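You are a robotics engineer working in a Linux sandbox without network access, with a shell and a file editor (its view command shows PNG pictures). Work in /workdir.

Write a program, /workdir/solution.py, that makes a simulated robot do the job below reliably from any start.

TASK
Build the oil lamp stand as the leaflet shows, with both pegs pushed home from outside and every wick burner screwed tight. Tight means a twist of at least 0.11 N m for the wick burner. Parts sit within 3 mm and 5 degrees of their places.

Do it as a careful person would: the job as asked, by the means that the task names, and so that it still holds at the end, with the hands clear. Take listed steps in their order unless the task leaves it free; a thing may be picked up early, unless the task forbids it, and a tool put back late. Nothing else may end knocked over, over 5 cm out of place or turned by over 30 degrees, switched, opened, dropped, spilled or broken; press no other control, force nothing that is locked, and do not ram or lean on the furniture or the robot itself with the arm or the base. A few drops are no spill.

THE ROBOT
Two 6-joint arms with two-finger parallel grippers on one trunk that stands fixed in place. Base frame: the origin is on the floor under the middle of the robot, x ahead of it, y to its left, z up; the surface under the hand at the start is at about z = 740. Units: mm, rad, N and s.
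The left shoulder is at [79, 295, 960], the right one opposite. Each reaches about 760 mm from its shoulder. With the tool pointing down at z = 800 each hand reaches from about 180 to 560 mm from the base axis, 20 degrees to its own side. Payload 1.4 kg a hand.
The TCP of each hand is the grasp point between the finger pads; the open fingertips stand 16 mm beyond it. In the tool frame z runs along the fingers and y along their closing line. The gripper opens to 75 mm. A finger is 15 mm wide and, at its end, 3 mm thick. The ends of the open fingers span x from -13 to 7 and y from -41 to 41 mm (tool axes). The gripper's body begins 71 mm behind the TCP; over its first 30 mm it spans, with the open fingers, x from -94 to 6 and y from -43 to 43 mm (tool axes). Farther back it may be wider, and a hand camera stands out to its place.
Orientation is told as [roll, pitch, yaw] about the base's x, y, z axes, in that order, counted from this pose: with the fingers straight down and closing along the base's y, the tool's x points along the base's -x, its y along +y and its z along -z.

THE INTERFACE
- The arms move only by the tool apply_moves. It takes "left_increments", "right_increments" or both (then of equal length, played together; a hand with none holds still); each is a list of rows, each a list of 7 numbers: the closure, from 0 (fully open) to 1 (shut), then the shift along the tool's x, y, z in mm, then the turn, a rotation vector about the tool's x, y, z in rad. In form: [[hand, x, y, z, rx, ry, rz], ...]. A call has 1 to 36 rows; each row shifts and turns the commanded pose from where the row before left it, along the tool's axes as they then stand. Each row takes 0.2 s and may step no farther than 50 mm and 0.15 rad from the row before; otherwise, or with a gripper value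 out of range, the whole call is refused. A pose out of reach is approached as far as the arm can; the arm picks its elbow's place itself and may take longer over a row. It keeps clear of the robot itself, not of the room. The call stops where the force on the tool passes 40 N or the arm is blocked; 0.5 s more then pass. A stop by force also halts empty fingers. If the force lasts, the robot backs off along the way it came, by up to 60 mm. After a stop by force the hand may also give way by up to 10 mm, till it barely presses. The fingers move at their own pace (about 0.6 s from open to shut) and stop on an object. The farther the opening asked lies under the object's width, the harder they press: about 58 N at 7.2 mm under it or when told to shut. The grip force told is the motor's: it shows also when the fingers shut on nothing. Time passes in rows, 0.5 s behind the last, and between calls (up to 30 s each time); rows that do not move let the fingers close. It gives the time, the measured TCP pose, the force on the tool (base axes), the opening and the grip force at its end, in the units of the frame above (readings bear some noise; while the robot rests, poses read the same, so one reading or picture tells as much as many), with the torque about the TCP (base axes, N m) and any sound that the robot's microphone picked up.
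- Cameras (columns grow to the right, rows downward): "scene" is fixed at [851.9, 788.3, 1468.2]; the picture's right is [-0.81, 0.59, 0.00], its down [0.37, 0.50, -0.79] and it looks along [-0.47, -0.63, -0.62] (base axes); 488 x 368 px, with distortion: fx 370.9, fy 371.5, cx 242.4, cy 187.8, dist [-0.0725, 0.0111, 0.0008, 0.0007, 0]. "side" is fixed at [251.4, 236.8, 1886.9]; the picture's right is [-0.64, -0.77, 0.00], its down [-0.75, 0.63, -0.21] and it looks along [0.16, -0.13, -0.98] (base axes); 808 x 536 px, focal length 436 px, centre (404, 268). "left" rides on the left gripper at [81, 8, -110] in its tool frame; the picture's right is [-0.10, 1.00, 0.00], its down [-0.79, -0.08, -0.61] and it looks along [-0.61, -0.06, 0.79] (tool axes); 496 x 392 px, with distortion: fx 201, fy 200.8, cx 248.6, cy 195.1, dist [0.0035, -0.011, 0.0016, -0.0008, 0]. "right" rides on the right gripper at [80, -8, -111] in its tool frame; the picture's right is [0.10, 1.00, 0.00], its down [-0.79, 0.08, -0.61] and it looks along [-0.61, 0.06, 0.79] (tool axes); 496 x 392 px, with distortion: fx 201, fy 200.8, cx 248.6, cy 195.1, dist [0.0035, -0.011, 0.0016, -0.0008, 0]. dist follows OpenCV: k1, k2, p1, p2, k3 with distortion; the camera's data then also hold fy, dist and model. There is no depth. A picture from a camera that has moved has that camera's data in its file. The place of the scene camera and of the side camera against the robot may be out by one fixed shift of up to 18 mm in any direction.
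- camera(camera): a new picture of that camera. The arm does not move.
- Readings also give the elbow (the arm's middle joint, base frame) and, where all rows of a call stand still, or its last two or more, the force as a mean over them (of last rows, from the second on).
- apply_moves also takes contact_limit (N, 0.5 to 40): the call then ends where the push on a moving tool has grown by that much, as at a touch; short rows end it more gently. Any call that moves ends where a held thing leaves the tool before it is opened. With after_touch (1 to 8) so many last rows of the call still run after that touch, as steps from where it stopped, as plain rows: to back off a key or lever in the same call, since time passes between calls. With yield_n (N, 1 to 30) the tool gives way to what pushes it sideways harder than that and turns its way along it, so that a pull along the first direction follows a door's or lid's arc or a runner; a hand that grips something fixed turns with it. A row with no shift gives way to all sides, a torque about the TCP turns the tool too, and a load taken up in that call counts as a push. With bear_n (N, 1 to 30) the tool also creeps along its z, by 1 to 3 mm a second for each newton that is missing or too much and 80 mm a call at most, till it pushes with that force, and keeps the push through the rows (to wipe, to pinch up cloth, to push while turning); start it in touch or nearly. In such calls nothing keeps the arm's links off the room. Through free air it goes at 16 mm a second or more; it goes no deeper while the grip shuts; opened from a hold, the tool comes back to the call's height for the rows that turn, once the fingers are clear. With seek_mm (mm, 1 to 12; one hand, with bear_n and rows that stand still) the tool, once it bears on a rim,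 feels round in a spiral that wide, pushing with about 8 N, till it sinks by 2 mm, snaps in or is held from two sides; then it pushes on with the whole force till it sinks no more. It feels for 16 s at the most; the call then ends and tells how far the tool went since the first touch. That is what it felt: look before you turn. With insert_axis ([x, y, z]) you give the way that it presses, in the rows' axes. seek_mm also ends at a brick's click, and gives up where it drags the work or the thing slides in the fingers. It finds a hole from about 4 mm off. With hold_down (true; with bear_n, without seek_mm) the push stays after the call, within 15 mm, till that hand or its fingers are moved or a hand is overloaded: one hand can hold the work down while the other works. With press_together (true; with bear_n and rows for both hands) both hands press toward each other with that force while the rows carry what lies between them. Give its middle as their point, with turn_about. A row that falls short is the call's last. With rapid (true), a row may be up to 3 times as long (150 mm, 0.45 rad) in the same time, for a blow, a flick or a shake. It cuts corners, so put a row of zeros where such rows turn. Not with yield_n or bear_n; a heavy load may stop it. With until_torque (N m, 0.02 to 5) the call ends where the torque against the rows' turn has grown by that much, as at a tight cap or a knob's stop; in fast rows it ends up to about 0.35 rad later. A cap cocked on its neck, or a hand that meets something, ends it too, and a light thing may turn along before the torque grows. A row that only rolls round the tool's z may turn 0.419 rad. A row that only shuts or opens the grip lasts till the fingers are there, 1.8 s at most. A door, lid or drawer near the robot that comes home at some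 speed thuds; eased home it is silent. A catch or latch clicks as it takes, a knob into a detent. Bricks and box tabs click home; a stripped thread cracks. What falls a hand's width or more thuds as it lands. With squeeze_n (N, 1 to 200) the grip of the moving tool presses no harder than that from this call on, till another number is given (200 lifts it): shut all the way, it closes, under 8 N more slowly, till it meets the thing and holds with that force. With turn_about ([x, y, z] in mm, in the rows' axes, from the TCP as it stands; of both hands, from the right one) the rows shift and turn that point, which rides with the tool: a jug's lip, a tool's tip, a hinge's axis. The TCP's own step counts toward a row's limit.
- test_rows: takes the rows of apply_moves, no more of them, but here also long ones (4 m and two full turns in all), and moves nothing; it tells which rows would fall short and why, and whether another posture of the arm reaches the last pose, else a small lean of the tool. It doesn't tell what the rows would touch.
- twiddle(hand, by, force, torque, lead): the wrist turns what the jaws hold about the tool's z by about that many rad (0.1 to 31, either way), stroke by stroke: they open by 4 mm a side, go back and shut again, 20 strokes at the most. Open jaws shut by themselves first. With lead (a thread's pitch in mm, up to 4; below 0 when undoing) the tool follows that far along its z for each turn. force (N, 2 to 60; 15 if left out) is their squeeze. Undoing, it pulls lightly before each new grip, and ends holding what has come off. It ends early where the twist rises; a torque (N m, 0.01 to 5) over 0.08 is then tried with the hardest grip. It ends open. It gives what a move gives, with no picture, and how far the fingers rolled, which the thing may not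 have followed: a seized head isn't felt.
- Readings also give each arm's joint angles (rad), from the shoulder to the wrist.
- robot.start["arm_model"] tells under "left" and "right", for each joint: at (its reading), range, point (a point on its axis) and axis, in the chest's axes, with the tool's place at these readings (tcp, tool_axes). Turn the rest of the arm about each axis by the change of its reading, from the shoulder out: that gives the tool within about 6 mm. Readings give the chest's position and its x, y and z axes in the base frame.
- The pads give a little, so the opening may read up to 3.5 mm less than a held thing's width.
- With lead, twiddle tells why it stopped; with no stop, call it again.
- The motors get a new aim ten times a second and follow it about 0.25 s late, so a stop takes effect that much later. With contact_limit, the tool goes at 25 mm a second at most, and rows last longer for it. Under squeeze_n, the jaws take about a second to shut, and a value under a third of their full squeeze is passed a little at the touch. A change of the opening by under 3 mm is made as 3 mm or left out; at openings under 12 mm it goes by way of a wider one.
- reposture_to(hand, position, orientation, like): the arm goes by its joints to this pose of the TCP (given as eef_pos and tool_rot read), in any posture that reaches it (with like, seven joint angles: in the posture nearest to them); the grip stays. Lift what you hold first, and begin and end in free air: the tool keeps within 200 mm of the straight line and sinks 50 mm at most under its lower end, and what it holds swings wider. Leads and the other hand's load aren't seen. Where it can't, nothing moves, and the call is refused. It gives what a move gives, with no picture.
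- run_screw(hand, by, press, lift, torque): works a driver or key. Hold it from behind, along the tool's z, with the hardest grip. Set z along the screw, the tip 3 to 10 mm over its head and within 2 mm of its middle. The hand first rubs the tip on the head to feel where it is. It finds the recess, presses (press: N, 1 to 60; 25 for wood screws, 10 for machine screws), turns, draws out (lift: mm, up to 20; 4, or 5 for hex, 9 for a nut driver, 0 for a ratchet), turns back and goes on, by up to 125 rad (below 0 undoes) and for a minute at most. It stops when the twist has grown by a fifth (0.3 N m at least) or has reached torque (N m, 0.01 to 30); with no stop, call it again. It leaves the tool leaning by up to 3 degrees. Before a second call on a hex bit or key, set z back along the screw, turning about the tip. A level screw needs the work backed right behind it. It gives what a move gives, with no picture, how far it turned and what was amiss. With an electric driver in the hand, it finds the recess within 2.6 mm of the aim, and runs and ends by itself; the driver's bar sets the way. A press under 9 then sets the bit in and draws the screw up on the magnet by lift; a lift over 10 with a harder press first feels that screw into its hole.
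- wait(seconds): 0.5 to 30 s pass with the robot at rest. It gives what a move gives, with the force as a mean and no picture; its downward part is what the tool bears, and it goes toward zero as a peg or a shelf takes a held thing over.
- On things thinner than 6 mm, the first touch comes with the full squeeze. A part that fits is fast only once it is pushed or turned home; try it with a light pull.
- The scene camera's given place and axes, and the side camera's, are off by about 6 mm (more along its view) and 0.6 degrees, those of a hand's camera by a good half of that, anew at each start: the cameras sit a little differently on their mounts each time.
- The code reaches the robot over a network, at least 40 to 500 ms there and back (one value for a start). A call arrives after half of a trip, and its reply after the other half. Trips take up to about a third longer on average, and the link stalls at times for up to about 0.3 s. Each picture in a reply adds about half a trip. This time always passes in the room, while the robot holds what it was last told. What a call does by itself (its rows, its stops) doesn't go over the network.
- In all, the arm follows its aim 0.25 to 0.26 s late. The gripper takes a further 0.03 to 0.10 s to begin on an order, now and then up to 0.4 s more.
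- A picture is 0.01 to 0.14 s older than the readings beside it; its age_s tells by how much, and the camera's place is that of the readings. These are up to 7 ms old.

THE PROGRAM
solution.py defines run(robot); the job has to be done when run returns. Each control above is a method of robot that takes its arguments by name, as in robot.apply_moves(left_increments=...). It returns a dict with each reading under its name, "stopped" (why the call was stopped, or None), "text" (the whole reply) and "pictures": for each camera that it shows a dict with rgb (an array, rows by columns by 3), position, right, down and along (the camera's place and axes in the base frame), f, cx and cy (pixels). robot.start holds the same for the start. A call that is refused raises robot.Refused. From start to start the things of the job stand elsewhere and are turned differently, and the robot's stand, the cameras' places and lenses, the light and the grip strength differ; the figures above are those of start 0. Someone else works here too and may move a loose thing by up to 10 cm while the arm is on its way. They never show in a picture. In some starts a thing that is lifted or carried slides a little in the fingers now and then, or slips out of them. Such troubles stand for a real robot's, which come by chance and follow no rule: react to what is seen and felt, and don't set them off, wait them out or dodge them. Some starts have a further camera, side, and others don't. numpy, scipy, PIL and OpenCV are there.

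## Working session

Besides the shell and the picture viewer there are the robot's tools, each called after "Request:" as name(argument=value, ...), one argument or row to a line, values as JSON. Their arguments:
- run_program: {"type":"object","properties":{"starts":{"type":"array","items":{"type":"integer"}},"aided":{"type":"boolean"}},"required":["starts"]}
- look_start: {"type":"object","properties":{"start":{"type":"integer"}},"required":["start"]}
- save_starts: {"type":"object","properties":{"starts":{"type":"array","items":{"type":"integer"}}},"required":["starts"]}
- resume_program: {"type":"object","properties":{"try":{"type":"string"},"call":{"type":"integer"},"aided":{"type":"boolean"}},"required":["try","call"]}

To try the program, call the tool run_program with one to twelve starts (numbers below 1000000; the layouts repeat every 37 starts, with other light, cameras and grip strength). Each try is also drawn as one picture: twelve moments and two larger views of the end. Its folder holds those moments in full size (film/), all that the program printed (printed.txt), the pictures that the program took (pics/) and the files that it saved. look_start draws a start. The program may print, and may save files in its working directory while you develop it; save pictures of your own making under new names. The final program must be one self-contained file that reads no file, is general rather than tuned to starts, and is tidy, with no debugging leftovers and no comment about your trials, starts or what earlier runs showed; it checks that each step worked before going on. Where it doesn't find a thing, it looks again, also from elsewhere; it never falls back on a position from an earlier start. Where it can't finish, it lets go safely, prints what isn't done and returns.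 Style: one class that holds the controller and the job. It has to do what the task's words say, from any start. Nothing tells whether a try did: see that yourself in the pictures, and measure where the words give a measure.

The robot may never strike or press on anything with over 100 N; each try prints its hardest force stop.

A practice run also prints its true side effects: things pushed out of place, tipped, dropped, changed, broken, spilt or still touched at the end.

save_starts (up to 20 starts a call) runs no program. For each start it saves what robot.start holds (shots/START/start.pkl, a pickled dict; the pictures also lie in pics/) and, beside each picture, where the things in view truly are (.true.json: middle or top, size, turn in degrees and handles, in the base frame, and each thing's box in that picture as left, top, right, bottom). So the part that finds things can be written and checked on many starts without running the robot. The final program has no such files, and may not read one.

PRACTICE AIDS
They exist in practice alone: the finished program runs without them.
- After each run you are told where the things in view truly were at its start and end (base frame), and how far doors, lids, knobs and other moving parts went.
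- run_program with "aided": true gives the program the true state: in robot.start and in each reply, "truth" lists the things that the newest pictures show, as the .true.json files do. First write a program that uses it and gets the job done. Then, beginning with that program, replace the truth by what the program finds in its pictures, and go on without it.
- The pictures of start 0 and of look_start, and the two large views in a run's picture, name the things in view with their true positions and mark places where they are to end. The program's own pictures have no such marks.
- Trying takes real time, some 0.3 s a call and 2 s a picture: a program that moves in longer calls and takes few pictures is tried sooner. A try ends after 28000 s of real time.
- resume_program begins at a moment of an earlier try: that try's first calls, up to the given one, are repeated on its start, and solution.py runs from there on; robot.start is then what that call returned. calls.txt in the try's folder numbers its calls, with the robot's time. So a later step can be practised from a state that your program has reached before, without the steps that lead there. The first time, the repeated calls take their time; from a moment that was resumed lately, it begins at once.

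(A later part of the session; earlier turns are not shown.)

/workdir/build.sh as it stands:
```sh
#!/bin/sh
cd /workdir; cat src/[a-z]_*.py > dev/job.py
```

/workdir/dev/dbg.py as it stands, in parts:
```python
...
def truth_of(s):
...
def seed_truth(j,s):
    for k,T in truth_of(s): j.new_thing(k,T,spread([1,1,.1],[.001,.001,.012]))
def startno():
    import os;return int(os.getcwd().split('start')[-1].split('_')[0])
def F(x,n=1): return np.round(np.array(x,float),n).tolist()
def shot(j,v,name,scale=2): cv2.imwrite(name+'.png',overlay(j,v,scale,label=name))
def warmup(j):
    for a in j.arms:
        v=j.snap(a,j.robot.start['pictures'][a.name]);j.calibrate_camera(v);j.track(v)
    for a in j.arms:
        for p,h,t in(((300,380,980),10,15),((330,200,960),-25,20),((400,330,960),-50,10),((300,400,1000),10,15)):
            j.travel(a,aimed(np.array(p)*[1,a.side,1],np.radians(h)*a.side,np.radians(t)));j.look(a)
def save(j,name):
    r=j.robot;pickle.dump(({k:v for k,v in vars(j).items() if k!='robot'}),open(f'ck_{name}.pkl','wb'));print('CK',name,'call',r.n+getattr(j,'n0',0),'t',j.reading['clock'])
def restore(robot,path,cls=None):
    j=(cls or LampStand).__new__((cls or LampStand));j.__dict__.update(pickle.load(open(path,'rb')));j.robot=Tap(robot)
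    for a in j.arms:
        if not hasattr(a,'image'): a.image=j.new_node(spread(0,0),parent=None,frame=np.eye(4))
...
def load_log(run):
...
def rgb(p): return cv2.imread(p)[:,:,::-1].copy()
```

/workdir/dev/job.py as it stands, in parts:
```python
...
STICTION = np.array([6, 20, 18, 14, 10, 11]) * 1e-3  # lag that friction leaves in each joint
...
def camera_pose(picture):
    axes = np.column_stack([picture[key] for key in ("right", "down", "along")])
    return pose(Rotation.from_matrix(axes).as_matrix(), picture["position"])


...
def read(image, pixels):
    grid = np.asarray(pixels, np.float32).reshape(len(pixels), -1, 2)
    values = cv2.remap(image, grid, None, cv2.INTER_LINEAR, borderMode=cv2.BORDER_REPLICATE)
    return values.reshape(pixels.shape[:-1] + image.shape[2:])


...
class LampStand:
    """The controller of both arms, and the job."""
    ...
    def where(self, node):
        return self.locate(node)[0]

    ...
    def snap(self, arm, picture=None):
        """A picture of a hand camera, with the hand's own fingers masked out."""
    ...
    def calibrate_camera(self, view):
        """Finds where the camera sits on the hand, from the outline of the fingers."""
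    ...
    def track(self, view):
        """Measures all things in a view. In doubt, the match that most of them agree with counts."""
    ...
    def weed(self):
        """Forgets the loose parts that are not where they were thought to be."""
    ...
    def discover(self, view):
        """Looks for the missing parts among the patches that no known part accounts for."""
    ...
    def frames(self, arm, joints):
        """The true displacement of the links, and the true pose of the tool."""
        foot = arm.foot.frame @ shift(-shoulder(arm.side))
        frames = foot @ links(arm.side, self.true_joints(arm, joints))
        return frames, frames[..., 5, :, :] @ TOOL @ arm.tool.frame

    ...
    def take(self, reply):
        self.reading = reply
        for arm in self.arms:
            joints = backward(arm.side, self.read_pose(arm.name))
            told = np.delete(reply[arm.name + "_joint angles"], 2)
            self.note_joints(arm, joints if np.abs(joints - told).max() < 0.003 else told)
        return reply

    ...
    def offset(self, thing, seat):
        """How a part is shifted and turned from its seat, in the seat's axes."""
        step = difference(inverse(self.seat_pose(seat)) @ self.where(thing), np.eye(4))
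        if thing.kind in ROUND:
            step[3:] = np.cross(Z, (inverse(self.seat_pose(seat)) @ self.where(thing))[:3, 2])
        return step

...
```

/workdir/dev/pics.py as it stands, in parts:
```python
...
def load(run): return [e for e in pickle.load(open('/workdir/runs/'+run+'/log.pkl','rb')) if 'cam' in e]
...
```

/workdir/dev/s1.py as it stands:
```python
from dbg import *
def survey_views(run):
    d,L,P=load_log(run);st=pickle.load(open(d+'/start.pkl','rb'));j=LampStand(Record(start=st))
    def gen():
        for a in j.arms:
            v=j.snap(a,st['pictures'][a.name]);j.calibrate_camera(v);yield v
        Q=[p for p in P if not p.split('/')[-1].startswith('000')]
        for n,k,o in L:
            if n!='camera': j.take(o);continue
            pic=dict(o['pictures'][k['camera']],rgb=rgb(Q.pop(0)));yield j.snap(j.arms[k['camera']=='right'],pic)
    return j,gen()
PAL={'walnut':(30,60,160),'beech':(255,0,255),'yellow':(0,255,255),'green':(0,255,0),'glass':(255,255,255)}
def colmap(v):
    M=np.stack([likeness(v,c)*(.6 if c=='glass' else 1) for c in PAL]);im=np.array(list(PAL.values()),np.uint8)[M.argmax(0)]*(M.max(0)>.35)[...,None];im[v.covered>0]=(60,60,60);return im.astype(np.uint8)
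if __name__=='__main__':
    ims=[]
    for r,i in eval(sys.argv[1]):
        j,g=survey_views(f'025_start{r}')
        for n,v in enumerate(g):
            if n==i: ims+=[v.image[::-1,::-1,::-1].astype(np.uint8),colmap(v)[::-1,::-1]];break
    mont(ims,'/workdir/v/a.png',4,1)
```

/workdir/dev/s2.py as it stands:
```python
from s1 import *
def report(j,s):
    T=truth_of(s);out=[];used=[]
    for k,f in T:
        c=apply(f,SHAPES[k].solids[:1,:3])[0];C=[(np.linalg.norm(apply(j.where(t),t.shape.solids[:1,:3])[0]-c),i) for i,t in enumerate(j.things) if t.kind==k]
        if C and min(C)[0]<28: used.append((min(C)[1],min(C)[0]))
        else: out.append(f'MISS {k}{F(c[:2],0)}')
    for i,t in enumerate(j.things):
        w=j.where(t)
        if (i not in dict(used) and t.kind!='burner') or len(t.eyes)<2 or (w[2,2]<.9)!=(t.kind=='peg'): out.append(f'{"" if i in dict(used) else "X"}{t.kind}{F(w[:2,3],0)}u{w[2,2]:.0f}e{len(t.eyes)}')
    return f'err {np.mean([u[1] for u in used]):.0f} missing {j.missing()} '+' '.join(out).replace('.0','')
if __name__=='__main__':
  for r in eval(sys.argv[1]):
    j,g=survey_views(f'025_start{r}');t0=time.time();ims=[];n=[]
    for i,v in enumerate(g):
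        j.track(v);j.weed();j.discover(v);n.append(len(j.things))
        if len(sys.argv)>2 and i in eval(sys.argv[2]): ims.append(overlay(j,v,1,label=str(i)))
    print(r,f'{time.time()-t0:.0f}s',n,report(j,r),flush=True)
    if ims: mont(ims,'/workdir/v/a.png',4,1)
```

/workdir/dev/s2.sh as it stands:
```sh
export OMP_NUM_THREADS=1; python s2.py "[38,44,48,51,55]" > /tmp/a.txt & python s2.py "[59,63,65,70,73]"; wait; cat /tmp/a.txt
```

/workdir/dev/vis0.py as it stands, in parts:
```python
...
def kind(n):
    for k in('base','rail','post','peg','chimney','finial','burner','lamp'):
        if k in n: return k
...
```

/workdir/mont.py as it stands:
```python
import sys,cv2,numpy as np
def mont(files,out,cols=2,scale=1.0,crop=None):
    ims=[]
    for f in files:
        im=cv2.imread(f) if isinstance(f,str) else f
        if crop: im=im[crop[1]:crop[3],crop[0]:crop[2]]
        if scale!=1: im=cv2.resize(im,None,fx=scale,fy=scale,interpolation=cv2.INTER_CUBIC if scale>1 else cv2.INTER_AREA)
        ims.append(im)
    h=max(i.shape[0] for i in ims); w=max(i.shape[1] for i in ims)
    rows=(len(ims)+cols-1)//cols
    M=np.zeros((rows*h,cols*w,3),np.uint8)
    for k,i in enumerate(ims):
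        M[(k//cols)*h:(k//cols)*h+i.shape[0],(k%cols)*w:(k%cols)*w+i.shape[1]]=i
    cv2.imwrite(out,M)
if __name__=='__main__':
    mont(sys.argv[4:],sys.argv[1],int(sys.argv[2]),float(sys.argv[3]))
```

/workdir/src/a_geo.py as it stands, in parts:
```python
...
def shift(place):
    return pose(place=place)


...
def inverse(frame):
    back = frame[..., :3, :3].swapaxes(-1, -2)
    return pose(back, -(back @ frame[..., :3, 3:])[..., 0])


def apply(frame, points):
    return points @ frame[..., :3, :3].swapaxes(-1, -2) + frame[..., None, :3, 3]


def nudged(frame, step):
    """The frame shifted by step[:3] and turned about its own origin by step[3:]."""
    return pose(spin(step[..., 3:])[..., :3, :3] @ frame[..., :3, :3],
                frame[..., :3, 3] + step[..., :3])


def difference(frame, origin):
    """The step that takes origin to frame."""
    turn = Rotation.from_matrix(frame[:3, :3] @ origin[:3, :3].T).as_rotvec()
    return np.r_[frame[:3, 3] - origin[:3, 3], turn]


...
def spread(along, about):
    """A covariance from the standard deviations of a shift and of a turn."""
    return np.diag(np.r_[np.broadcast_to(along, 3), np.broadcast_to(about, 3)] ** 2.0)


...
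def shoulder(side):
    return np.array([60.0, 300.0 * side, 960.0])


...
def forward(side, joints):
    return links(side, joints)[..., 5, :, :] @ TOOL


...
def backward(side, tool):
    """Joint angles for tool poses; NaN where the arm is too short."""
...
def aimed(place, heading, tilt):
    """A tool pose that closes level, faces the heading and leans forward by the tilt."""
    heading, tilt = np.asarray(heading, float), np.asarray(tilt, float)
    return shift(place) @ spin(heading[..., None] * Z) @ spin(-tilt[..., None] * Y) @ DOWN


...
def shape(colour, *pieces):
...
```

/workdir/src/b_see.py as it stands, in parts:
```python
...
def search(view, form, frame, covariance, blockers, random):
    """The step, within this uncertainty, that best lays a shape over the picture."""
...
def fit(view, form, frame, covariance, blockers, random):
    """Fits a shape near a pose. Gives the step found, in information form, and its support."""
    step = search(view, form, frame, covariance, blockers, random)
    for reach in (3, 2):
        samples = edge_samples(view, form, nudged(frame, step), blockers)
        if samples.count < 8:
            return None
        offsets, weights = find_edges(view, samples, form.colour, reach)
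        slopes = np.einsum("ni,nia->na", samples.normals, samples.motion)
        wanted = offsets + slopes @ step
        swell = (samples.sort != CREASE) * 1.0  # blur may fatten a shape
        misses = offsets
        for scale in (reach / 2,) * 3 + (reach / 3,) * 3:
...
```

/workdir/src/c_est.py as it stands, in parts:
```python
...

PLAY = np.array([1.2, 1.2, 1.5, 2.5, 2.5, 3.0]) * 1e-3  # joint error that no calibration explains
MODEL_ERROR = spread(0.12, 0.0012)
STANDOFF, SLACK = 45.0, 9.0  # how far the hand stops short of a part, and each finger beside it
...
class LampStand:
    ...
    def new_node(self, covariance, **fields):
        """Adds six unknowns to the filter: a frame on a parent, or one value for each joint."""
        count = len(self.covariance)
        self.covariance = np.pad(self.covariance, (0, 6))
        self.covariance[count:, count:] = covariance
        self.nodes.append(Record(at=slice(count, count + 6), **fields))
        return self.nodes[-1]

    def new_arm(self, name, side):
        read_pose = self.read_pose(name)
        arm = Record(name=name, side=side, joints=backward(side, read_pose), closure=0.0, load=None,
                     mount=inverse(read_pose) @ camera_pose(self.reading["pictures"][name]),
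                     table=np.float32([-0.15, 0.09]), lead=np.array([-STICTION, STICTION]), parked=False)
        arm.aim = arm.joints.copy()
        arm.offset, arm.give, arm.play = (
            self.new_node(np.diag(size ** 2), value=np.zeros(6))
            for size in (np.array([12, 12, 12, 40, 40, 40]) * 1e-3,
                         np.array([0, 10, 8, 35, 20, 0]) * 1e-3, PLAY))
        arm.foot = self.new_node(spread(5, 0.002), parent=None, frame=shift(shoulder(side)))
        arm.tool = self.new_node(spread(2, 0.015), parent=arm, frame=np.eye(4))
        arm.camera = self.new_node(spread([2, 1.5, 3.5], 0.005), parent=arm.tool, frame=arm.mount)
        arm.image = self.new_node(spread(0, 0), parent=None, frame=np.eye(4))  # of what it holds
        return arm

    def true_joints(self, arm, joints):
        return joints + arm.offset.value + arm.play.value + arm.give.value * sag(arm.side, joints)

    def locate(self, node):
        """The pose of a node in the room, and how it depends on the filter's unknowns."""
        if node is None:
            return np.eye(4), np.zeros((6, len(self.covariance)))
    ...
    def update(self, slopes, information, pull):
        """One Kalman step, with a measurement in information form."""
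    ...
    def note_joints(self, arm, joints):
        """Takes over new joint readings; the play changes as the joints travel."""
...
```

View /workdir/v/a.png

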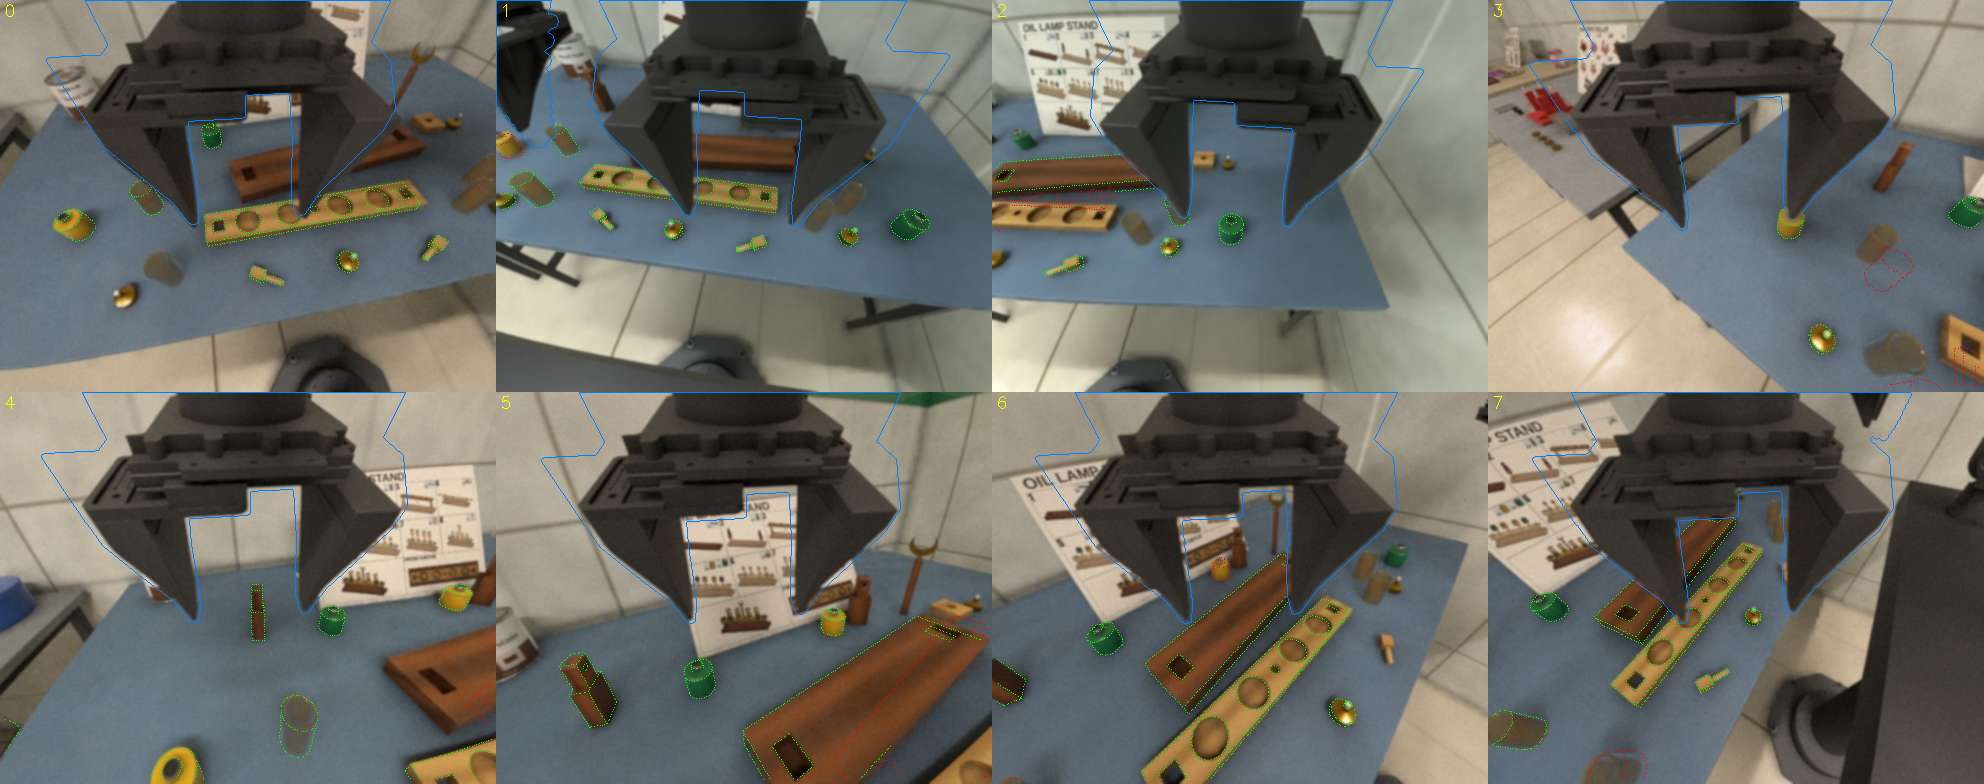

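```bash
cd /workdir/dev; cat > s5.py <<'E'
from s2 import *
r=int(sys.argv[1]);j,g=survey_views(f'025_start{r}');T=truth_of(r)
for i,v in enumerate(g):
    T0=v.frame;j.track(v);j.weed();j.discover(v);a=v.arm
    print(i,a.name[0],'cam',D(v.frame,T0),F(a.offset.value*1e3,0))
    s=''
    for t in j.things:
        if not t.seen: continue
        w=j.where(t);c=apply(w,t.shape.solids[:1,:3])[0];C=sorted([(np.linalg.norm(d),F(d,0)) for d in [c-apply(f,SHAPES[k].solids[:1,:3])[0] for k,f in T if k==t.kind]])
        s+=f'{t.kind[:4]}{C[0][1] if C[0][0]<70 else "?"}{"+" if t.seen.good else "-"}{t.seen.support:.2f}/{t.seen.weakest:.2f} '.replace('.0,',',').replace('.0]',']').replace(', ',',')
    print('   ',s)
    if i>=int(sys.argv[2]): break
E
python s5.py 63 6
```

```text
0 l cam [3.1, -6.3, -0.4, 0.7, 1.3, 0.9] [2.0, 6.0, 1.0, 8.0, 2.0, 17.0]
    peg[4,-17,-0]+0.89/0.86 peg[31,-29,-0]+0.79/0.77 rail[16,-7,0]+0.64/0.57 burn[17,-18,0]+0.85/0.84 yell[-33,-16,-0]+0.75/0.71 gree[-5,14,-0]+0.77/0.74 chim[-18,-5,-0]+0.70/0.70 
1 r cam [6.6, -22.7, -8.6, -2.7, -2.5, 4.6] [0.0, 0.0, 4.0, 2.0, 73.0, -71.0]
    peg[3,-11,0]+0.70/0.52 rail[12,-6,-0]+0.83/0.76 burn[13,-12,0]+0.82/0.76 yell[-25,-16,-0]-0.52/0.34 chim[-14,-6,-0]+0.72/0.71 peg[19,-14,-0]+0.83/0.77 burn?+0.96/0.95 burn?+0.80/0.69 gree[44,-15,-0]+0.82/0.82 chim[-12,-18,-0]+0.78/0.73 
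2 r cam [-1.2, -0.6, -1.0, 0.4, -0.6, 0.1] [-3.0, 2.0, 3.0, 4.0, 64.0, -74.0]
    rail[11,-6,-0]-0.18/0.15 base?+0.70/0.49 peg[-23,-52,-0]+0.77/0.55 burn?+0.80/0.71 gree[-1,-31,-0]+0.71/0.72 chim[-11,-32,-0]+0.86/0.86 
3 l cam [0.3, 0.0, 0.3, -0.0, 0.1, 0.0] [1.0, 6.0, 2.0, 9.0, 7.0, -8.0]
    rail[11,-6,-0]-0.29/0.22 chim[-14,-6,0]-0.04/0.10 chim[-12,-18,-0]-0.27/0.35 burn?+0.72/0.71 yell[15,20,0]+0.84/0.77 gree[49,20,0]+0.74/0.69 
4 l cam [-7.4, -1.5, -3.5, 0.4, 1.3, -0.0] [-4.0, 11.0, -4.0, 10.0, 38.0, -14.0]
    rail[13,-6,0]+0.58/0.48 chim[-5,-2,-0]+0.65/0.64 base?-0.15/0.25 post[-6,5,-0]+0.88/0.82 yell[-11,-6,-0]+0.71/0.69 yell[25,-19,0]+0.92/0.92 gree[4,1,-0]+0.81/0.80 chim?+0.92/0.87 
5 l cam [3.2, -1.5, 6.9, 0.7, -0.3, 0.2] [-7.0, 2.0, -1.0, 14.0, 48.0, -19.0]
    base?-0.13/0.09 post[-3,4,-0]+0.63/0.36 yell[21,-11,0]+0.77/0.70 base[13,-5,0]+0.76/0.54 gree[-0,1,-0]+0.78/0.76 
6 l cam [7.6, 2.4, 0.8, 0.3, -0.0, -0.1] [-10.0, 0.0, -1.0, 19.0, 49.0, -32.0]
    rail[12,-6,-0]+0.67/0.52 burn[11,-12,0]+0.80/0.71 post[-1,5,-0]+0.76/0.46 yell[21,-8,0]-0.37/0.34 base[15,-3,0]+0.92/0.78 gree[3,3,0]+0.75/0.69 
```

```bash
cd /workdir/dev; cat > s6.py <<'E'
from s2 import *
for r in eval(sys.argv[1]):
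  j,g=survey_views(f'025_start{r}');seed_truth(j,r)
  for i,v in enumerate(g):
    T0=v.frame;j.track(v);a=v.arm
    if len(sys.argv)>2: print(i,a.name[0],F(a.joints,2),'cam',D(v.frame,T0),F(a.offset.value*1e3,0),sum(map(j.found,j.things)),'/',sum(bool(t.seen) for t in j.things))
  for a in j.arms: print(r,a.name[0],F(a.offset.value*1e3,0),F(a.give.value*1e3,0),D(a.foot.frame,shift(shoulder(a.side))),D(a.tool.frame,np.eye(4)))
E
python s6.py "[63]" v; python s6.py "[38,44,48,51,55,59,65,70,73]" | sed 's/\.0\([],]\)/\1/g'
```

```text
0 l [0.29, 0.25, 1.61, 1.29, 1.58, 0.29] cam [3.9, 4.2, 1.0, 3.0, 1.6, -3.9] [9.0, 6.0, 1.0, 18.0, 33.0, -51.0] 12 / 12
1 r [0.77, 0.29, 1.55, 1.3, 1.58, 0.75] cam [1.1, -2.8, -0.9, -2.1, 0.1, 1.0] [-1.0, 3.0, 1.0, 15.0, 21.0, -15.0] 12 / 14
2 r [-0.34, 0.02, 1.77, 1.26, 1.54, -0.25] cam [-0.8, 4.2, -1.0, 1.4, -0.2, -0.1] [-2.0, 3.0, 4.0, 36.0, 12.0, -13.0] 7 / 7
3 l [-0.69, 0.3, 1.48, 1.18, 1.59, 0.09] cam [-0.3, -8.6, -0.4, -0.9, 0.2, -0.2] [14.0, 2.0, 5.0, 51.0, 43.0, -48.0] 6 / 6
4 l [-0.29, 0.59, 1.12, 1.0, 1.45, -0.26] cam [-1.2, 1.9, -0.6, 0.3, 0.0, 0.4] [7.0, 1.0, 6.0, 45.0, 40.0, -51.0] 8 / 8
5 l [0.17, 0.63, 1.08, 0.9, 1.52, -0.08] cam [-0.8, -0.8, 1.4, -0.1, 0.0, -0.1] [10.0, 2.0, 6.0, 43.0, 42.0, -49.0] 7 / 7
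6 l [0.41, 0.41, 1.37, 1.09, 1.51, -0.2] cam [0.5, 0.6, -0.6, 0.3, -0.1, 0.1] [13.0, 2.0, 6.0, 39.0, 44.0, -49.0] 12 / 12
7 l [0.53, 0.07, 1.77, 1.22, 1.53, -0.34] cam [-0.2, -0.4, -0.2, -0.2, -0.1, 0.0] [11.0, 1.0, 6.0, 40.0, 40.0, -50.0] 9 / 10
8 l [-0.33, 0.02, 1.77, 1.26, 1.55, -0.24] cam [0.2, 0.1, -0.1, -0.3, -0.0, -0.3] [10.0, 2.0, 6.0, 42.0, 39.0, -51.0] 10 / 10
9 r [-0.69, 0.3, 1.48, 1.18, 1.59, 0.1] cam [2.6, 3.7, 0.6, 0.5, -0.1, -0.0] [4.0, 2.0, 4.0, 38.0, 14.0, -9.0] 2 / 2
10 r [-0.29, 0.59, 1.12, 1.01, 1.45, -0.27] cam [-0.8, -1.5, -0.4, -0.2, -0.2, -0.3] [-1.0, 3.0, 5.0, 35.0, 11.0, -12.0] 5 / 5
11 r [0.17, 0.63, 1.09, 0.9, 1.53, -0.08] cam [-0.7, -0.8, 2.3, -0.1, 0.2, 0.0] [-2.0, 4.0, 5.0, 36.0, 9.0, -14.0] 7 / 7
12 r [0.4, 0.41, 1.38, 1.08, 1.51, -0.19] cam [0.6, 0.4, -0.2, -0.4, -0.0, -0.2] [-1.0, 4.0, 5.0, 34.0, 12.0, -15.0] 12 / 13
13 r [0.53, 0.07, 1.76, 1.22, 1.53, -0.35] cam [0.4, 0.1, 0.3, -0.1, -0.1, 0.0] [-1.0, 4.0, 5.0, 33.0, 13.0, -15.0] 10 / 10
14 r [-0.33, 0.02, 1.78, 1.27, 1.55, -0.24] cam [0.1, 0.0, 0.1, 0.3, -0.1, 0.1] [-1.0, 5.0, 5.0, 34.0, 12.0, -15.0] 7 / 8
63 l [11.0, 2.0, 6.0, 42.0, 39.0, -52.0] [0.0, -1.0, -3.0, -39.0, -2.0, 0.0] [13.0, -4.9, -3.5, -0.1, -0.2, -0.0] [2.5, 0.9, -0.7, -0.0, -0.1, 0.2]
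63 r [-1.0, 5.0, 5.0, 34.0, 12.0, -15.0] [0.0, 5.0, -1.0, -16.0, -4.0, 0.0] [10.5, 3.4, -2.8, -0.0, -0.3, -0.0] [3.6, -0.1, -1.0, -0.2, -0.5, -0.0]
38 l [-3, -2, 5, 42, 5, -28] [0, -4, -2, -16, -6, 0] [11.7, -2.8, -3, 0.2, -0.2, 0] [2.6, -0.7, -0.5, 0.1, -0.4, 0.3]
38 r [-4, 4, 4, 12, -8, 9] [0, -1, 1, -11, -3, 0] [3.6, -0.5, -0.5, -0.2, -0.3, -0] [1.7, 0.7, 0.5, -0, -0.3, -0]
44 l [-12, 2, 1, 9, -29, 25] [0, -2, -1, -26, -5, 0] [3.2, 1.4, -0, 0.2, -0.2, 0] [1.9, 0.3, -0.5, -0.2, -0.3, -0.2]
44 r [-8, -2, 3, 1, -31, 8] [0, -4, -0, -8, -3, 0] [1.5, -2.2, -2.4, -0.1, -0.2, -0] [1.9, 0.1, -0.2, -0.2, -0.1, 0]
48 l [-5, -6, 4, 2, -9, 36] [0, -4, -2, -21, -4, 0] [3.9, 1.4, -3.3, 0.2, -0.3, 0] [3.5, -0.6, -0.3, -0.2, 0.2, -0.2]
48 r [-4, -3, 4, 42, 7, 11] [0, -2, -3, -21, -3, 0] [13.4, 1.9, -4.5, -0.1, -0.3, -0] [3.6, 0.2, -0.3, 0.6, 0.8, -0]
51 l [-7, -7, 5, 18, -17, -3] [0, -3, -2, -29, -2, 0] [5.8, 0.5, -2.4, 0.1, -0.1, 0] [1.3, 0, 0.3, -0.3, 0.1, 0]
51 r [-12, -5, 4, 27, -28, 59] [0, -2, -2, -27, -3, 0] [7.2, -2.5, -2.8, -0.1, -0.1, -0] [1.7, 0.1, 0.2, 0.4, -0.1, 0.5]
55 l [-9, -2, 7, 12, -20, -14] [0, -0, -1, -25, -4, 0] [5, 0.6, -3.3, 0.2, -0.3, 0] [1.6, -0.5, -0.1, 0.4, -0.4, 0.3]
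55 r [-0, 0, 0, -16, 8, -22] [0, -3, -1, 6, -5, 0] [-3, 2.9, -1, -0.1, -0.2, -0] [2.5, -1.1, -0.7, -0, -0.3, -0]
59 l [-8, -3, 1, -0, -18, -3] [0, -2, -1, -24, -5, 0] [1.6, -0.3, -2.7, 0.2, -0.3, 0] [2.4, 0.5, -0, 0.5, -0.3, -0]
59 r [-4, 5, 3, 27, -12, 20] [0, 2, -0, -29, -2, 0] [6.3, -0.9, -1.2, -0.1, -0.3, -0] [2.1, 0.4, -0.7, 0.2, -0.3, 0.1]
65 l [-7, -4, 7, 61, 4, -12] [0, -5, -3, -32, -5, 0] [17.1, -2.7, -2.9, 0.1, -0.3, 0] [2.5, -0.7, -0.2, 0.2, -0.4, 0.3]
65 r [1, 1, -1, -12, 1, 69] [0, -0, -0, -16, -1, 0] [-2, -1.6, -1.3, -0.1, -0.1, 0] [2.2, 0.4, -0.5, 0, -0.1, 0.5]
70 l [-9, -7, 6, 14, -20, 28] [0, -3, -2, -17, -5, 0] [5.8, 2, -2.9, 0.2, -0.2, 0] [1.8, -0.7, 0.2, -0.1, -0.3, -0.1]
70 r [-7, -2, 6, 14, -21, 39] [0, 1, -2, -13, -6, 0] [6.5, -2.4, -3.7, -0.1, -0.3, -0] [2.3, -0.5, -0.7, 0.6, 0, 0.3]
73 l [-12, 7, -3, -36, -32, -39] [0, 1, 1, -10, -4, 0] [-9.6, -1.2, -2.1, 0.1, -0.2, 0] [1.3, 0.6, -1.2, -0.2, -0.2, 0.2]
73 r [4, -2, 1, -3, 39, 9] [0, -5, -1, -8, -5, 0] [0.3, 3.9, -1.1, -0, -0.3, 0] [2.1, 0.4, -0.9, 0.3, 0.2, -0]
```

```bash
cd /workdir/dev; cat > s7.py <<'E'
from s2 import *
R={}
for r in [38,44,48,51,55,59,63,65,70,73]:
  j,g=survey_views(f'025_start{r}');seed_truth(j,r)
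  for i,v in enumerate(g): j.track(v)
  j.robot=None;j.reading=None;R[r]=j.arms
pickle.dump(R,open('/workdir/v/cal.pkl','wb'))
E
python s7.py; cat > x.py <<'E'
from dbg import *
R=pickle.load(open('/workdir/v/cal.pkl','rb'));j=LampStand.__new__(LampStand)
for x in(250,350,450,550):
  for y in(0,150,300,450):
    for z,t in((800,0),(960,0)):
      E=[]
      for r,A in R.items():
        for a in A:
          a.play.value*=0;T=aimed([x,y*a.side,z],0,t);q=backward(a.side,T);E.append(difference(j.frames(a,q)[1],T)[:3]*[1,a.side,1])
      print(x,y,z,F(np.mean(E,0)),F(np.std(E,0)),end=' | ')
    print()
O=np.array([np.r_[a.offset.value*1e3,a.give.value*1e3,difference(a.tool.frame,np.eye(4))*[1,a.side,1,1e3*a.side,1e3,1e3*a.side],difference(a.camera.frame,a.mount)*[1,a.side,1,1e3*a.side,1e3,1e3*a.side],difference(a.foot.frame,shift(shoulder(a.side)))*[1,a.side,1,1e3*a.side,1e3,1e3*a.side]] for A in R.values() for a in A])
print(O.mean(0).reshape(-1,6));print(O.std(0).reshape(-1,6))
E
python x.py
```

```text
250 0 800 [1.1, 3.7, -1.8] [2.8, 4.8, 0.9] | 250 0 960 [0.8, 3.0, -2.0] [2.9, 4.6, 0.9] | 
250 150 800 [-0.5, 2.3, -1.2] [1.5, 3.5, 0.9] | 250 150 960 [-0.8, 1.7, -1.5] [1.6, 3.4, 0.9] | 
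250 300 800 [-1.5, -0.6, -0.9] [0.8, 1.1, 1.0] | 250 300 960 [-1.6, -0.9, -1.2] [0.6, 1.2, 1.0] | 
250 450 800 [-0.8, -3.1, -0.9] [1.2, 3.4, 1.1] | 250 450 960 [-1.1, -3.2, -1.2] [1.1, 3.3, 1.1] | 
350 0 800 [0.7, 3.4, -1.5] [2.0, 4.0, 0.9] | 350 0 960 [0.5, 2.7, -1.5] [2.0, 3.9, 0.9] | 
350 150 800 [-0.7, 2.0, -0.9] [1.0, 2.6, 0.9] | 350 150 960 [-0.9, 1.5, -1.1] [1.0, 2.6, 0.9] | 
350 300 800 [-1.4, -0.1, -0.6] [0.8, 0.8, 1.0] | 350 300 960 [-1.6, -0.4, -0.8] [0.5, 0.8, 0.9] | 
350 450 800 [-1.3, -2.0, -0.6] [0.9, 2.6, 1.0] | 350 450 960 [-1.5, -2.1, -0.8] [0.8, 2.5, 1.0] | 
450 0 800 [0.8, 3.1, -1.2] [1.7, 3.3, 1.0] | 
numpy/linalg/_linalg.py:2431: RuntimeWarning: invalid value encountered in det
  r = _umath_linalg.det(a, signature=signature)
Traceback (most recent call last):
  File "/workdir/dev/x.py", line 9, in <module>
    a.play.value*=0;T=aimed([x,y*a.side,z],0,t);q=backward(a.side,T);E.append(difference(j.frames(a,q)[1],T)[:3]*[1,a.side,1])
                                                                              ~~~~~~~~~~^^^^^^^^^^^^^^^^^^^^
  File "/workdir/dev/job.py", line 72, in difference
    turn = Rotation.from_matrix(frame[:3, :3] @ origin[:3, :3].T).as_rotvec()
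           ~~~~~~~~~~~~~~~~~~~~^^^^^^^^^^^^^^^^^^^^^^^^^^^^^^^^^^
  File "scipy/spatial/transform/_rotation.pyx", line 1159, in scipy.spatial.transform._rotation.Rotation.from_matrix
numpy.linalg.LinAlgError: SVD did not converge
```

```bash
cd /workdir/dev; sed -i 's/for x in(250,350,450,550)/for x in(280,320)/; s/for y in(0,150,300,450)/for y in(280,310,340)/; s/((800,0),(960,0))/((900,0),(990,0))/' x.py; python x.py
```

```text
280 280 900 [-1.6, -0.3, -1.0] [0.6, 1.2, 1.0] | 280 280 990 [-1.6, -0.5, -1.1] [0.5, 1.2, 1.0] | 
280 310 900 [-1.6, -0.8, -1.0] [0.7, 1.0, 1.0] | 280 310 990 [-1.6, -1.0, -1.1] [0.5, 1.1, 1.0] | 
280 340 900 [-1.6, -1.3, -1.0] [0.7, 1.2, 1.0] | 280 340 990 [-1.6, -1.5, -1.1] [0.6, 1.3, 1.0] | 
320 280 900 [-1.6, -0.1, -0.9] [0.6, 1.0, 0.9] | 320 280 990 [-1.6, -0.3, -1.0] [0.5, 1.1, 0.9] | 
320 310 900 [-1.6, -0.6, -0.9] [0.6, 0.9, 1.0] | 320 310 990 [-1.6, -0.8, -0.9] [0.5, 0.9, 1.0] | 
320 340 900 [-1.6, -1.1, -0.8] [0.7, 1.1, 1.0] | 320 340 990 [-1.6, -1.2, -0.9] [0.6, 1.1, 1.0] | 
[[ -4.81  -1.02   3.44  14.36  -6.36   6.19]
 [  0.    -1.61  -1.26 -19.07  -3.81   0.  ]
 [  2.26  -0.07  -0.37  -1.39  -2.52  -0.49]
 [ -1.09  -0.32  -2.95   0.19  -0.95   0.14]
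 [  5.09  -0.4   -2.37   1.91  -4.2    0.13]]
[[ 5.59  4.06  2.65 22.57 20.24 30.37]
 [ 0.    2.51  1.18 10.05  1.43  0.  ]
 [ 0.66  0.54  0.44  4.84  5.02  3.89]
 [ 2.62  2.34  2.45  2.84  1.41  3.03]
 [ 6.12  2.3   1.14  1.19  1.16  0.16]]
```

```bash
cd /workdir; python - <<'E'
import re
p='src/c_est.py';s=open(p).read()
old=s[s.index("    def new_arm(self, name, side):"):s.index("    def true_joints(")]
new='''    def new_arm(self, name, side):
        """An arm of unknown errors. These are known to leave the TCP true at its home place."""
        read_pose = self.read_pose(name)
        arm = Record(name=name, side=side, joints=backward(side, aimed([310, 300 * side, 960], 0, 0)),
                     mount=inverse(read_pose) @ camera_pose(self.reading["pictures"][name]),
                     table=np.float32([-0.15, 0.09]), lead=np.array([-STICTION, STICTION]),
                     closure=0.0, load=None, parked=False)
        arm.offset, arm.give, arm.play = (
            self.new_node(np.diag(size ** 2), value=mean)
            for size, mean in ((OFFSETS, np.zeros(6)), (np.abs(GIVE) + 0.003, GIVE), (PLAY, np.zeros(6))))
        arm.foot = self.new_node(spread([20, 20, 8], 0.003), parent=None, frame=shift(shoulder(side)))
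        arm.tool = self.new_node(spread(2, 0.012), parent=arm, frame=np.eye(4))
        arm.camera = self.new_node(spread([2.5, 2, 3.5], 0.005), parent=arm.tool, frame=arm.mount)
        arm.image = self.new_node(spread(0, 0), parent=None, frame=np.eye(4))  # of what it holds
        tool, slopes = self.locate(arm.tool)
        information = np.diag([0.4, 0.4, 0.4, 0, 0, 0])
        self.update(slopes, information, information @ difference(forward(side, arm.joints), tool))
        self.note_joints(arm, backward(side, read_pose))
        arm.aim = arm.joints.copy()
        return arm

'''
s=s.replace(old,new)
s=s.replace('''PLAY = np.array([1.2, 1.2, 1.5, 2.5, 2.5, 3.0]) * 1e-3  # joint error that no calibration explains
''','''OFFSETS = np.array([9, 7, 6, 35, 35, 40]) * 1e-3  # how far the joints' zeros may be out
GIVE = np.array([0, -2, -1, -19, -4, 0]) * 1e-3  # how they usually yield to the hand's weight
PLAY = np.array([1.2, 1.2, 1.5, 2.5, 2.5, 3.0]) * 1e-3  # joint error that no calibration explains
''')
open(p,'w').write(s)
E
./build.sh; cd dev; sh s2.sh; python s5.py 63 3
```

```text
59 6s [14, 16, 16, 16, 17, 18, 18, 18, 18, 19, 19, 19, 19, 19, 19] err 2 missing [] MISS finial[193, -456] Xfinial[229, -370]u-0e3
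63 7s [6, 10, 12, 13, 16, 17, 17, 17, 17, 18, 19, 19, 19, 18, 18] err 4 missing ['finial'] MISS finial[679, -212]
65 5s [14, 16, 17, 17, 18, 18, 18, 18, 18, 18, 18, 18, 19, 19, 19] err 3 missing [] 
70 7s [9, 12, 12, 15, 17, 18, 19, 19, 18, 18, 18, 18, 18, 18, 18] err 2 missing ['finial'] MISS finial[665, 11]
73 8s [10, 12, 14, 14, 15, 16, 16, 16, 16, 19, 19, 19, 19, 19, 19] err 6 missing [] 
38 6s [12, 16, 16, 17, 17, 17, 17, 17, 18, 18, 18, 18, 19, 18, 18] err 3 missing ['chimney'] MISS chimney[196, 408]
44 12s [6, 7, 7, 12, 12, 15, 16, 16, 17, 18, 18, 20, 17, 18, 16] err 11 missing ['post', 'finial', 'green', 'yellow', 'burner', 'peg', 'chimney'] MISS post[600, 61] MISS finial[348, -303] peg[296, 2]u-0e1 yellow[685, 24]u1e1 green[474, -367]u1e1 chimney[296, -147]u1e1
48 6s [9, 13, 13, 14, 15, 16, 16, 17, 19, 19, 19, 20, 20, 19, 19] err 2 missing [] 
51 6s [9, 14, 14, 16, 16, 16, 16, 17, 17, 18, 18, 19, 18, 19, 19] err 2 missing ['peg'] peg[219, 105]u0e1
55 7s [13, 13, 13, 15, 16, 17, 17, 17, 17, 18, 17, 17, 19, 19, 19] err 1 missing ['chimney'] chimney[524, -272]u1e1
0 l cam [0.2, -0.9, 0.6, 0.4, -0.0, -0.1] [0.0, -0.0, -0.0, 1.0, 6.0, -1.0]
    peg[8,-15,-0]+0.90/0.89 peg[31,-32,-0]+0.79/0.77 burn[19,-17,0]+0.73/0.74 yell[-21,-12,-0]+0.77/0.74 gree[13,11,-0]+0.84/0.83 chim[-7,-2,-0]+0.72/0.71 
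1 r cam [7.4, -8.7, 3.1, -2.7, -0.4, 2.1] [5.0, -7.0, 2.0, 57.0, 34.0, -27.0]
    peg[5,-6,0]+0.54/0.50 peg[13,-8,0]+0.88/0.78 burn[9,-5,-0]+0.61/0.64 yell[-5,-4,0]+0.87/0.79 chim[1,-1,-0]+0.74/0.53 burn?+0.93/0.94 burn?+0.83/0.75 gree[22,-15,0]+0.81/0.83 chim[0,-5,-0]+0.89/0.85 
2 r cam [0.1, -2.6, -5.0, 0.2, -1.6, -0.7] [2.0, 3.0, 2.0, 35.0, 10.0, -20.0]
    peg[8,-5,0]+0.76/0.63 burn[6,-4,-0]-0.47/0.63 gree[8,1,-0]+0.79/0.82 burn?+0.81/0.80 gree[11,-6,0]+0.70/0.72 rail[6,-3,0]+0.91/0.89 chim[9,-4,-0]+0.89/0.90 
3 l cam [0.7, -7.6, 1.2, -1.4, 0.8, -0.3] [1.0, 0.0, 2.0, 55.0, 49.0, -50.0]
    yell[-2,-1,0]+0.89/0.86 gree[3,1,-0]+0.69/0.64 chim[2,-0,0]+0.52/0.51 burn?+0.68/0.65 chim[1,-3,0]+0.72/0.70 rail[4,-1,-0]+0.88/0.78 post[1,2,-0]+0.95/0.89 
```

```bash
cd /workdir/dev; python s5.py 44 6;  python s2.py "[44]" "[0,1,2,3]"
```

```text
0 l cam [-4.4, 8.3, -3.1, 0.1, -2.6, -1.7] [1.0, -1.0, -1.0, -30.0, -24.0, -25.0]
    base[-33,1,0]+0.75/0.67 peg[-23,22,0]+0.77/0.76 rail[-24,11,-0]+0.74/0.54 burn?+0.91/0.88 burn[-0,-6,-0]+0.96/0.96 gree[23,-6,0]+0.89/0.88 
1 r cam [-1.3, -7.1, 6.2, 4.1, 5.8, -3.5] [6.0, 6.0, 0.0, 14.0, -102.0, 61.0]
    base[-22,1,0]+0.56/0.49 peg[-15,16,0]+0.71/0.73 rail[-15,7,-0]+0.50/0.40 gree[19,-2,-0]-0.04/0.35 peg[-24,10,-0]+0.96/0.92 chim[-25,5,0]+0.84/0.81 
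2 r cam [0.1, 0.8, 0.7, -0.5, 0.4, -0.0] [7.0, 4.0, -0.0, 10.0, -93.0, 62.0]
    rail[-15,8,-0]-0.11/0.12 base[35,13,0]+0.75/0.52 gree[-5,6,-0]+0.67/0.60 chim[13,30,0]+0.66/0.63 
3 l cam [0.4, 1.5, 1.4, -0.4, 0.1, -0.0] [-2.0, -4.0, -1.0, -16.0, -27.0, -4.0]
    base[35,13,0]-0.18/0.28 post?+0.73/0.71 burn[-4,3,0]+0.87/0.89 yell[-7,-0,-0]+0.89/0.86 chim[-9,6,-0]+0.74/0.71 chim[2,-4,-0]+0.79/0.76 
4 l cam [-0.9, -1.0, -0.5, -0.6, 1.0, 0.0] [5.0, -2.0, -2.0, -18.0, -29.0, 10.0]
    gree[12,0,0]+0.76/0.75 base[32,14,0]-0.21/0.18 burn[0,-1,0]+0.89/0.85 yell[-2,-4,0]+0.79/0.73 chim[-4,2,-0]+0.73/0.63 chim[5,-6,0]+0.76/0.75 post[-10,-6,0]+0.66/0.55 
5 l cam [-0.9, 0.5, -0.6, -0.1, 0.8, 0.0] [7.0, -4.0, -2.0, -12.0, -40.0, 12.0]
    base[32,14,0]-0.12/0.09 yell[-1,-5,-0]+0.82/0.83 chim[4,-7,0]+0.74/0.68 post[-9,-7,0]+0.73/0.68 post[-12,-5,-0]+0.80/0.77 yell[-9,-12,0]+0.74/0.77 chim[-14,-11,-0]+0.75/0.78 
6 l cam [-0.2, 2.5, 0.0, 0.6, 0.3, 0.5] [13.0, -8.0, -1.0, 4.0, -32.0, 20.0]
    rail[-13,6,-0]-1.00/1.00 burn[1,-3,-0]+0.76/0.74 yell[-2,-5,-0]+0.84/0.83 chim[-2,-1,-0]+0.99/0.99 chim[3,-7,0]-0.26/0.33 post[-9,-6,0]+0.60/0.61 post[-12,-5,-0]+0.78/0.74 yell[-9,-11,0]-0.82/0.79 chim[-14,-9,-0]+0.76/0.79 base[-11,-2,0]+1.00/1.00 burn?+0.86/0.87 burn?+0.87/0.79 chim[-19,4,-0]+0.83/0.81 
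44 12s [6, 7, 7, 12, 12, 15, 16, 16, 17, 18, 18, 20, 17, 18, 16] err 11 missing ['post', 'finial', 'green', 'yellow', 'burner', 'peg', 'chimney'] MISS post[600, 61] MISS finial[348, -303] peg[296, 2]u-0e1 yellow[685, 24]u1e1 green[474, -367]u1e1 chimney[296, -147]u1e1
```

View /workdir/v/a.png

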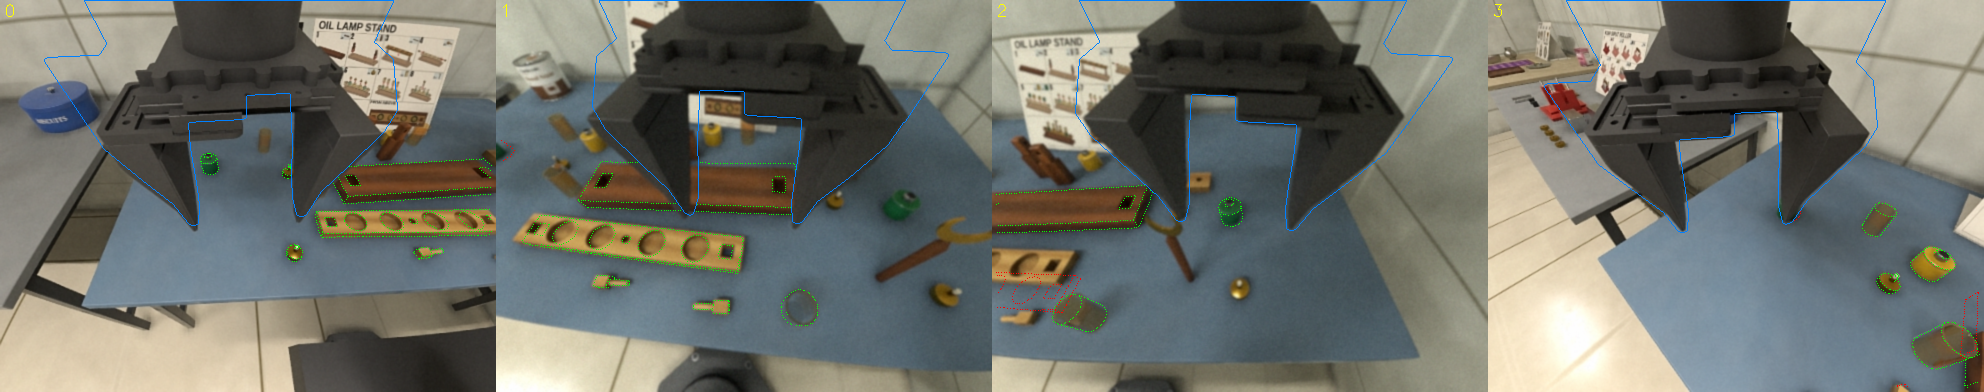

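```bash
cd /workdir/dev; python - <<'E'
s=open('s1.py').read()
old=s[s.index("def survey_views"):s.index("PAL=")]
new='''import os
ORDER=eval(os.environ.get('ORDER','[7,6,5,4,3,8,0,13,12,11,10,9,14,2,1]'))
def survey_views(run):
    d,L,P=load_log(run);st=pickle.load(open(d+'/start.pkl','rb'));j=LampStand(Record(start=st))
    V=[(st,a,st['pictures'][a.name]) for a in j.arms];Q=[p for p in P if not p.split('/')[-1].startswith('000')]
    for n,k,o in L:
        if n!='camera': last=o;continue
        V.append((last,j.arms[k['camera']=='right'],dict(o['pictures'][k['camera']],rgb=rgb(Q.pop(0)))))
    def gen():
        for o,a,p in V[:2]: j.calibrate_camera(j.snap(a,p))
        for i in ORDER:
            o,a,p=V[i];j.take(o);yield j.snap(a,p)
    return j,gen()
'''
open('s1.py','w').write(s.replace(old,new))
E
sh s2.sh
```

```text
59 6s [7, 9, 10, 10, 11, 15, 18, 19, 18, 18, 18, 18, 19, 19, 19] err 1 missing [] MISS finial[193, -456] Xfinial[228, -371]u-0e2
63 6s [5, 10, 11, 13, 13, 14, 15, 19, 18, 18, 18, 18, 18, 18, 18] err 2 missing ['finial'] MISS finial[679, -212]
65 5s [8, 9, 10, 11, 14, 16, 17, 19, 19, 19, 19, 19, 19, 19, 19] err 3 missing ['chimney'] chimney[293, -182]u1e1
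70 7s [8, 12, 11, 13, 14, 13, 15, 17, 17, 17, 17, 18, 18, 18, 18] err 5 missing ['finial'] MISS finial[665, 11]
73 7s [7, 12, 13, 13, 13, 13, 15, 18, 18, 18, 18, 19, 19, 19, 19] err 5 missing [] 
38 6s [7, 10, 10, 10, 10, 13, 16, 19, 20, 20, 20, 19, 19, 19, 19] err 2 missing ['chimney'] chimney[210, -4]u1e1
44 6s [6, 11, 14, 16, 16, 17, 17, 18, 18, 18, 19, 19, 19, 19, 19] err 4 missing [] 
48 6s [8, 10, 11, 12, 14, 15, 16, 18, 19, 19, 19, 19, 19, 19, 19] err 3 missing [] 
51 5s [5, 9, 11, 11, 15, 17, 17, 19, 19, 19, 19, 19, 19, 19, 19] err 1 missing [] 
55 6s [5, 12, 13, 14, 17, 17, 17, 18, 19, 19, 19, 19, 19, 19, 19] err 3 missing [] 
```

```bash
cd /workdir; python - <<'E'
p='src/b_see.py';s=open(p).read()
s=s.replace('''    step = search(view, form, frame, covariance, blockers, random)
    for reach in (3, 2):''','''    step = search(view, form, frame, covariance, blockers, random)
    step += search(view, form, nudged(frame, step), covariance / 25, blockers, random)
    for reach in (3, 2):''')
open(p,'w').write(s)
E
./build.sh; cd dev; for o in "[7,6,5,4,3,8,0,13,12,11,10,9,14,2,1]" "[13,12,11,10,9,14,2,1,7,6,5,4,3,8,0]" "[0,1,2,3,4,5,6,7,8,9,10,11,12,13,14]"; do ORDER=$o sh s2.sh | sed 's/\[[0-9, ]*\] err/err/'; echo; done
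```

```text
59 7s err 1 missing [] MISS finial[193, -456] Xfinial[228, -371]u-0e2
63 7s err 2 missing ['finial'] MISS finial[679, -212]
65 7s err 3 missing ['chimney'] chimney[293, -182]u1e1
70 8s err 5 missing ['finial'] MISS finial[665, 11]
73 7s err 5 missing [] 
38 7s err 2 missing ['chimney'] chimney[210, -3]u1e1
44 7s err 4 missing [] 
48 7s err 3 missing [] 
51 5s err 1 missing [] 
55 7s err 3 missing ['chimney'] chimney[523, -276]u1e1

59 7s err 2 missing ['chimney'] MISS finial[193, -456] Xfinial[230, -370]u-0e3 chimney[212, 471]u1e1
63 8s err 2 missing ['finial'] MISS finial[679, -212]
65 6s err 3 missing [] 
70 16s err 20 missing ['rail', 'post', 'finial', 'green', 'yellow', 'burner', 'peg', 'chimney'] MISS rail[380, -60] MISS post[654, 247] MISS post[358, -402] MISS peg[281, 6] MISS green[649, 314] MISS chimney[635, 153] MISS yellow[308, 441] MISS chimney[376, 353] MISS finial[665, 11] MISS burner[352, 278] Xpeg[290, 46]u0e3 Xgreen[609, 340]u1e1 peg[326, 125]u0e1 Xchimney[402, 397]u1e1
73 7s err 3 missing [] 
38 7s err 2 missing ['chimney'] chimney[195, 448]u0e1
44 7s err 1 missing [] 
48 7s err 4 missing ['peg', 'chimney'] chimney[220, 418]u1e1 Xchimney[297, 783]u-0e1 peg[189, 196]u0e1
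51 8s err 6 missing ['post', 'green'] green[232, 443]u1e1 post[513, 247]u1e1 green[504, 27]u1e1
55 7s err 1 missing [] 

59 6s err 2 missing [] MISS finial[193, -456] Xfinial[229, -370]u-0e3
63 16s err 17 missing ['rail', 'post', 'finial', 'green', 'yellow', 'burner', 'peg', 'chimney'] MISS rail[443, 77] MISS post[715, 395] MISS post[707, -99] MISS peg[331, -72] MISS green[700, 250] MISS chimney[523, 384] MISS chimney[377, 341] MISS yellow[711, -33] MISS finial[679, -212] Xyellow[464, 496]u1e2 yellow[508, 515]u1e1 Xchimney[555, 397]u1e1 Xyellow[697, -59]u1e1 Xfinial[568, -201]u0e0 burner[338, 43]u1e1 Xchimney[473, -260]u1e0 Xpeg[292, -77]u0e1 Xburner[361, -267]u1e1 green[403, -375]u1e1 chimney[378, -208]u1e1 chimney[429, -268]u1e1
65 7s err 3 missing ['chimney'] chimney[295, -183]u1e1
70 7s err 2 missing ['finial'] MISS finial[665, 11]
73 8s err 7 missing [] 
38 6s err 3 missing ['chimney'] MISS chimney[196, 408]
44 13s err 9 missing ['finial', 'green', 'yellow', 'burner', 'peg', 'chimney'] peg[293, -11]u-0e1 finial[349, -304]u1e1 yellow[676, 12]u1e1 green[474, -372]u1e1 chimney[294, -157]u1e1
48 6s err 2 missing [] 
51 6s err 2 missing ['peg'] peg[219, 105]u0e1
55 7s err 2 missing ['chimney'] chimney[524, -273]u1e1
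```

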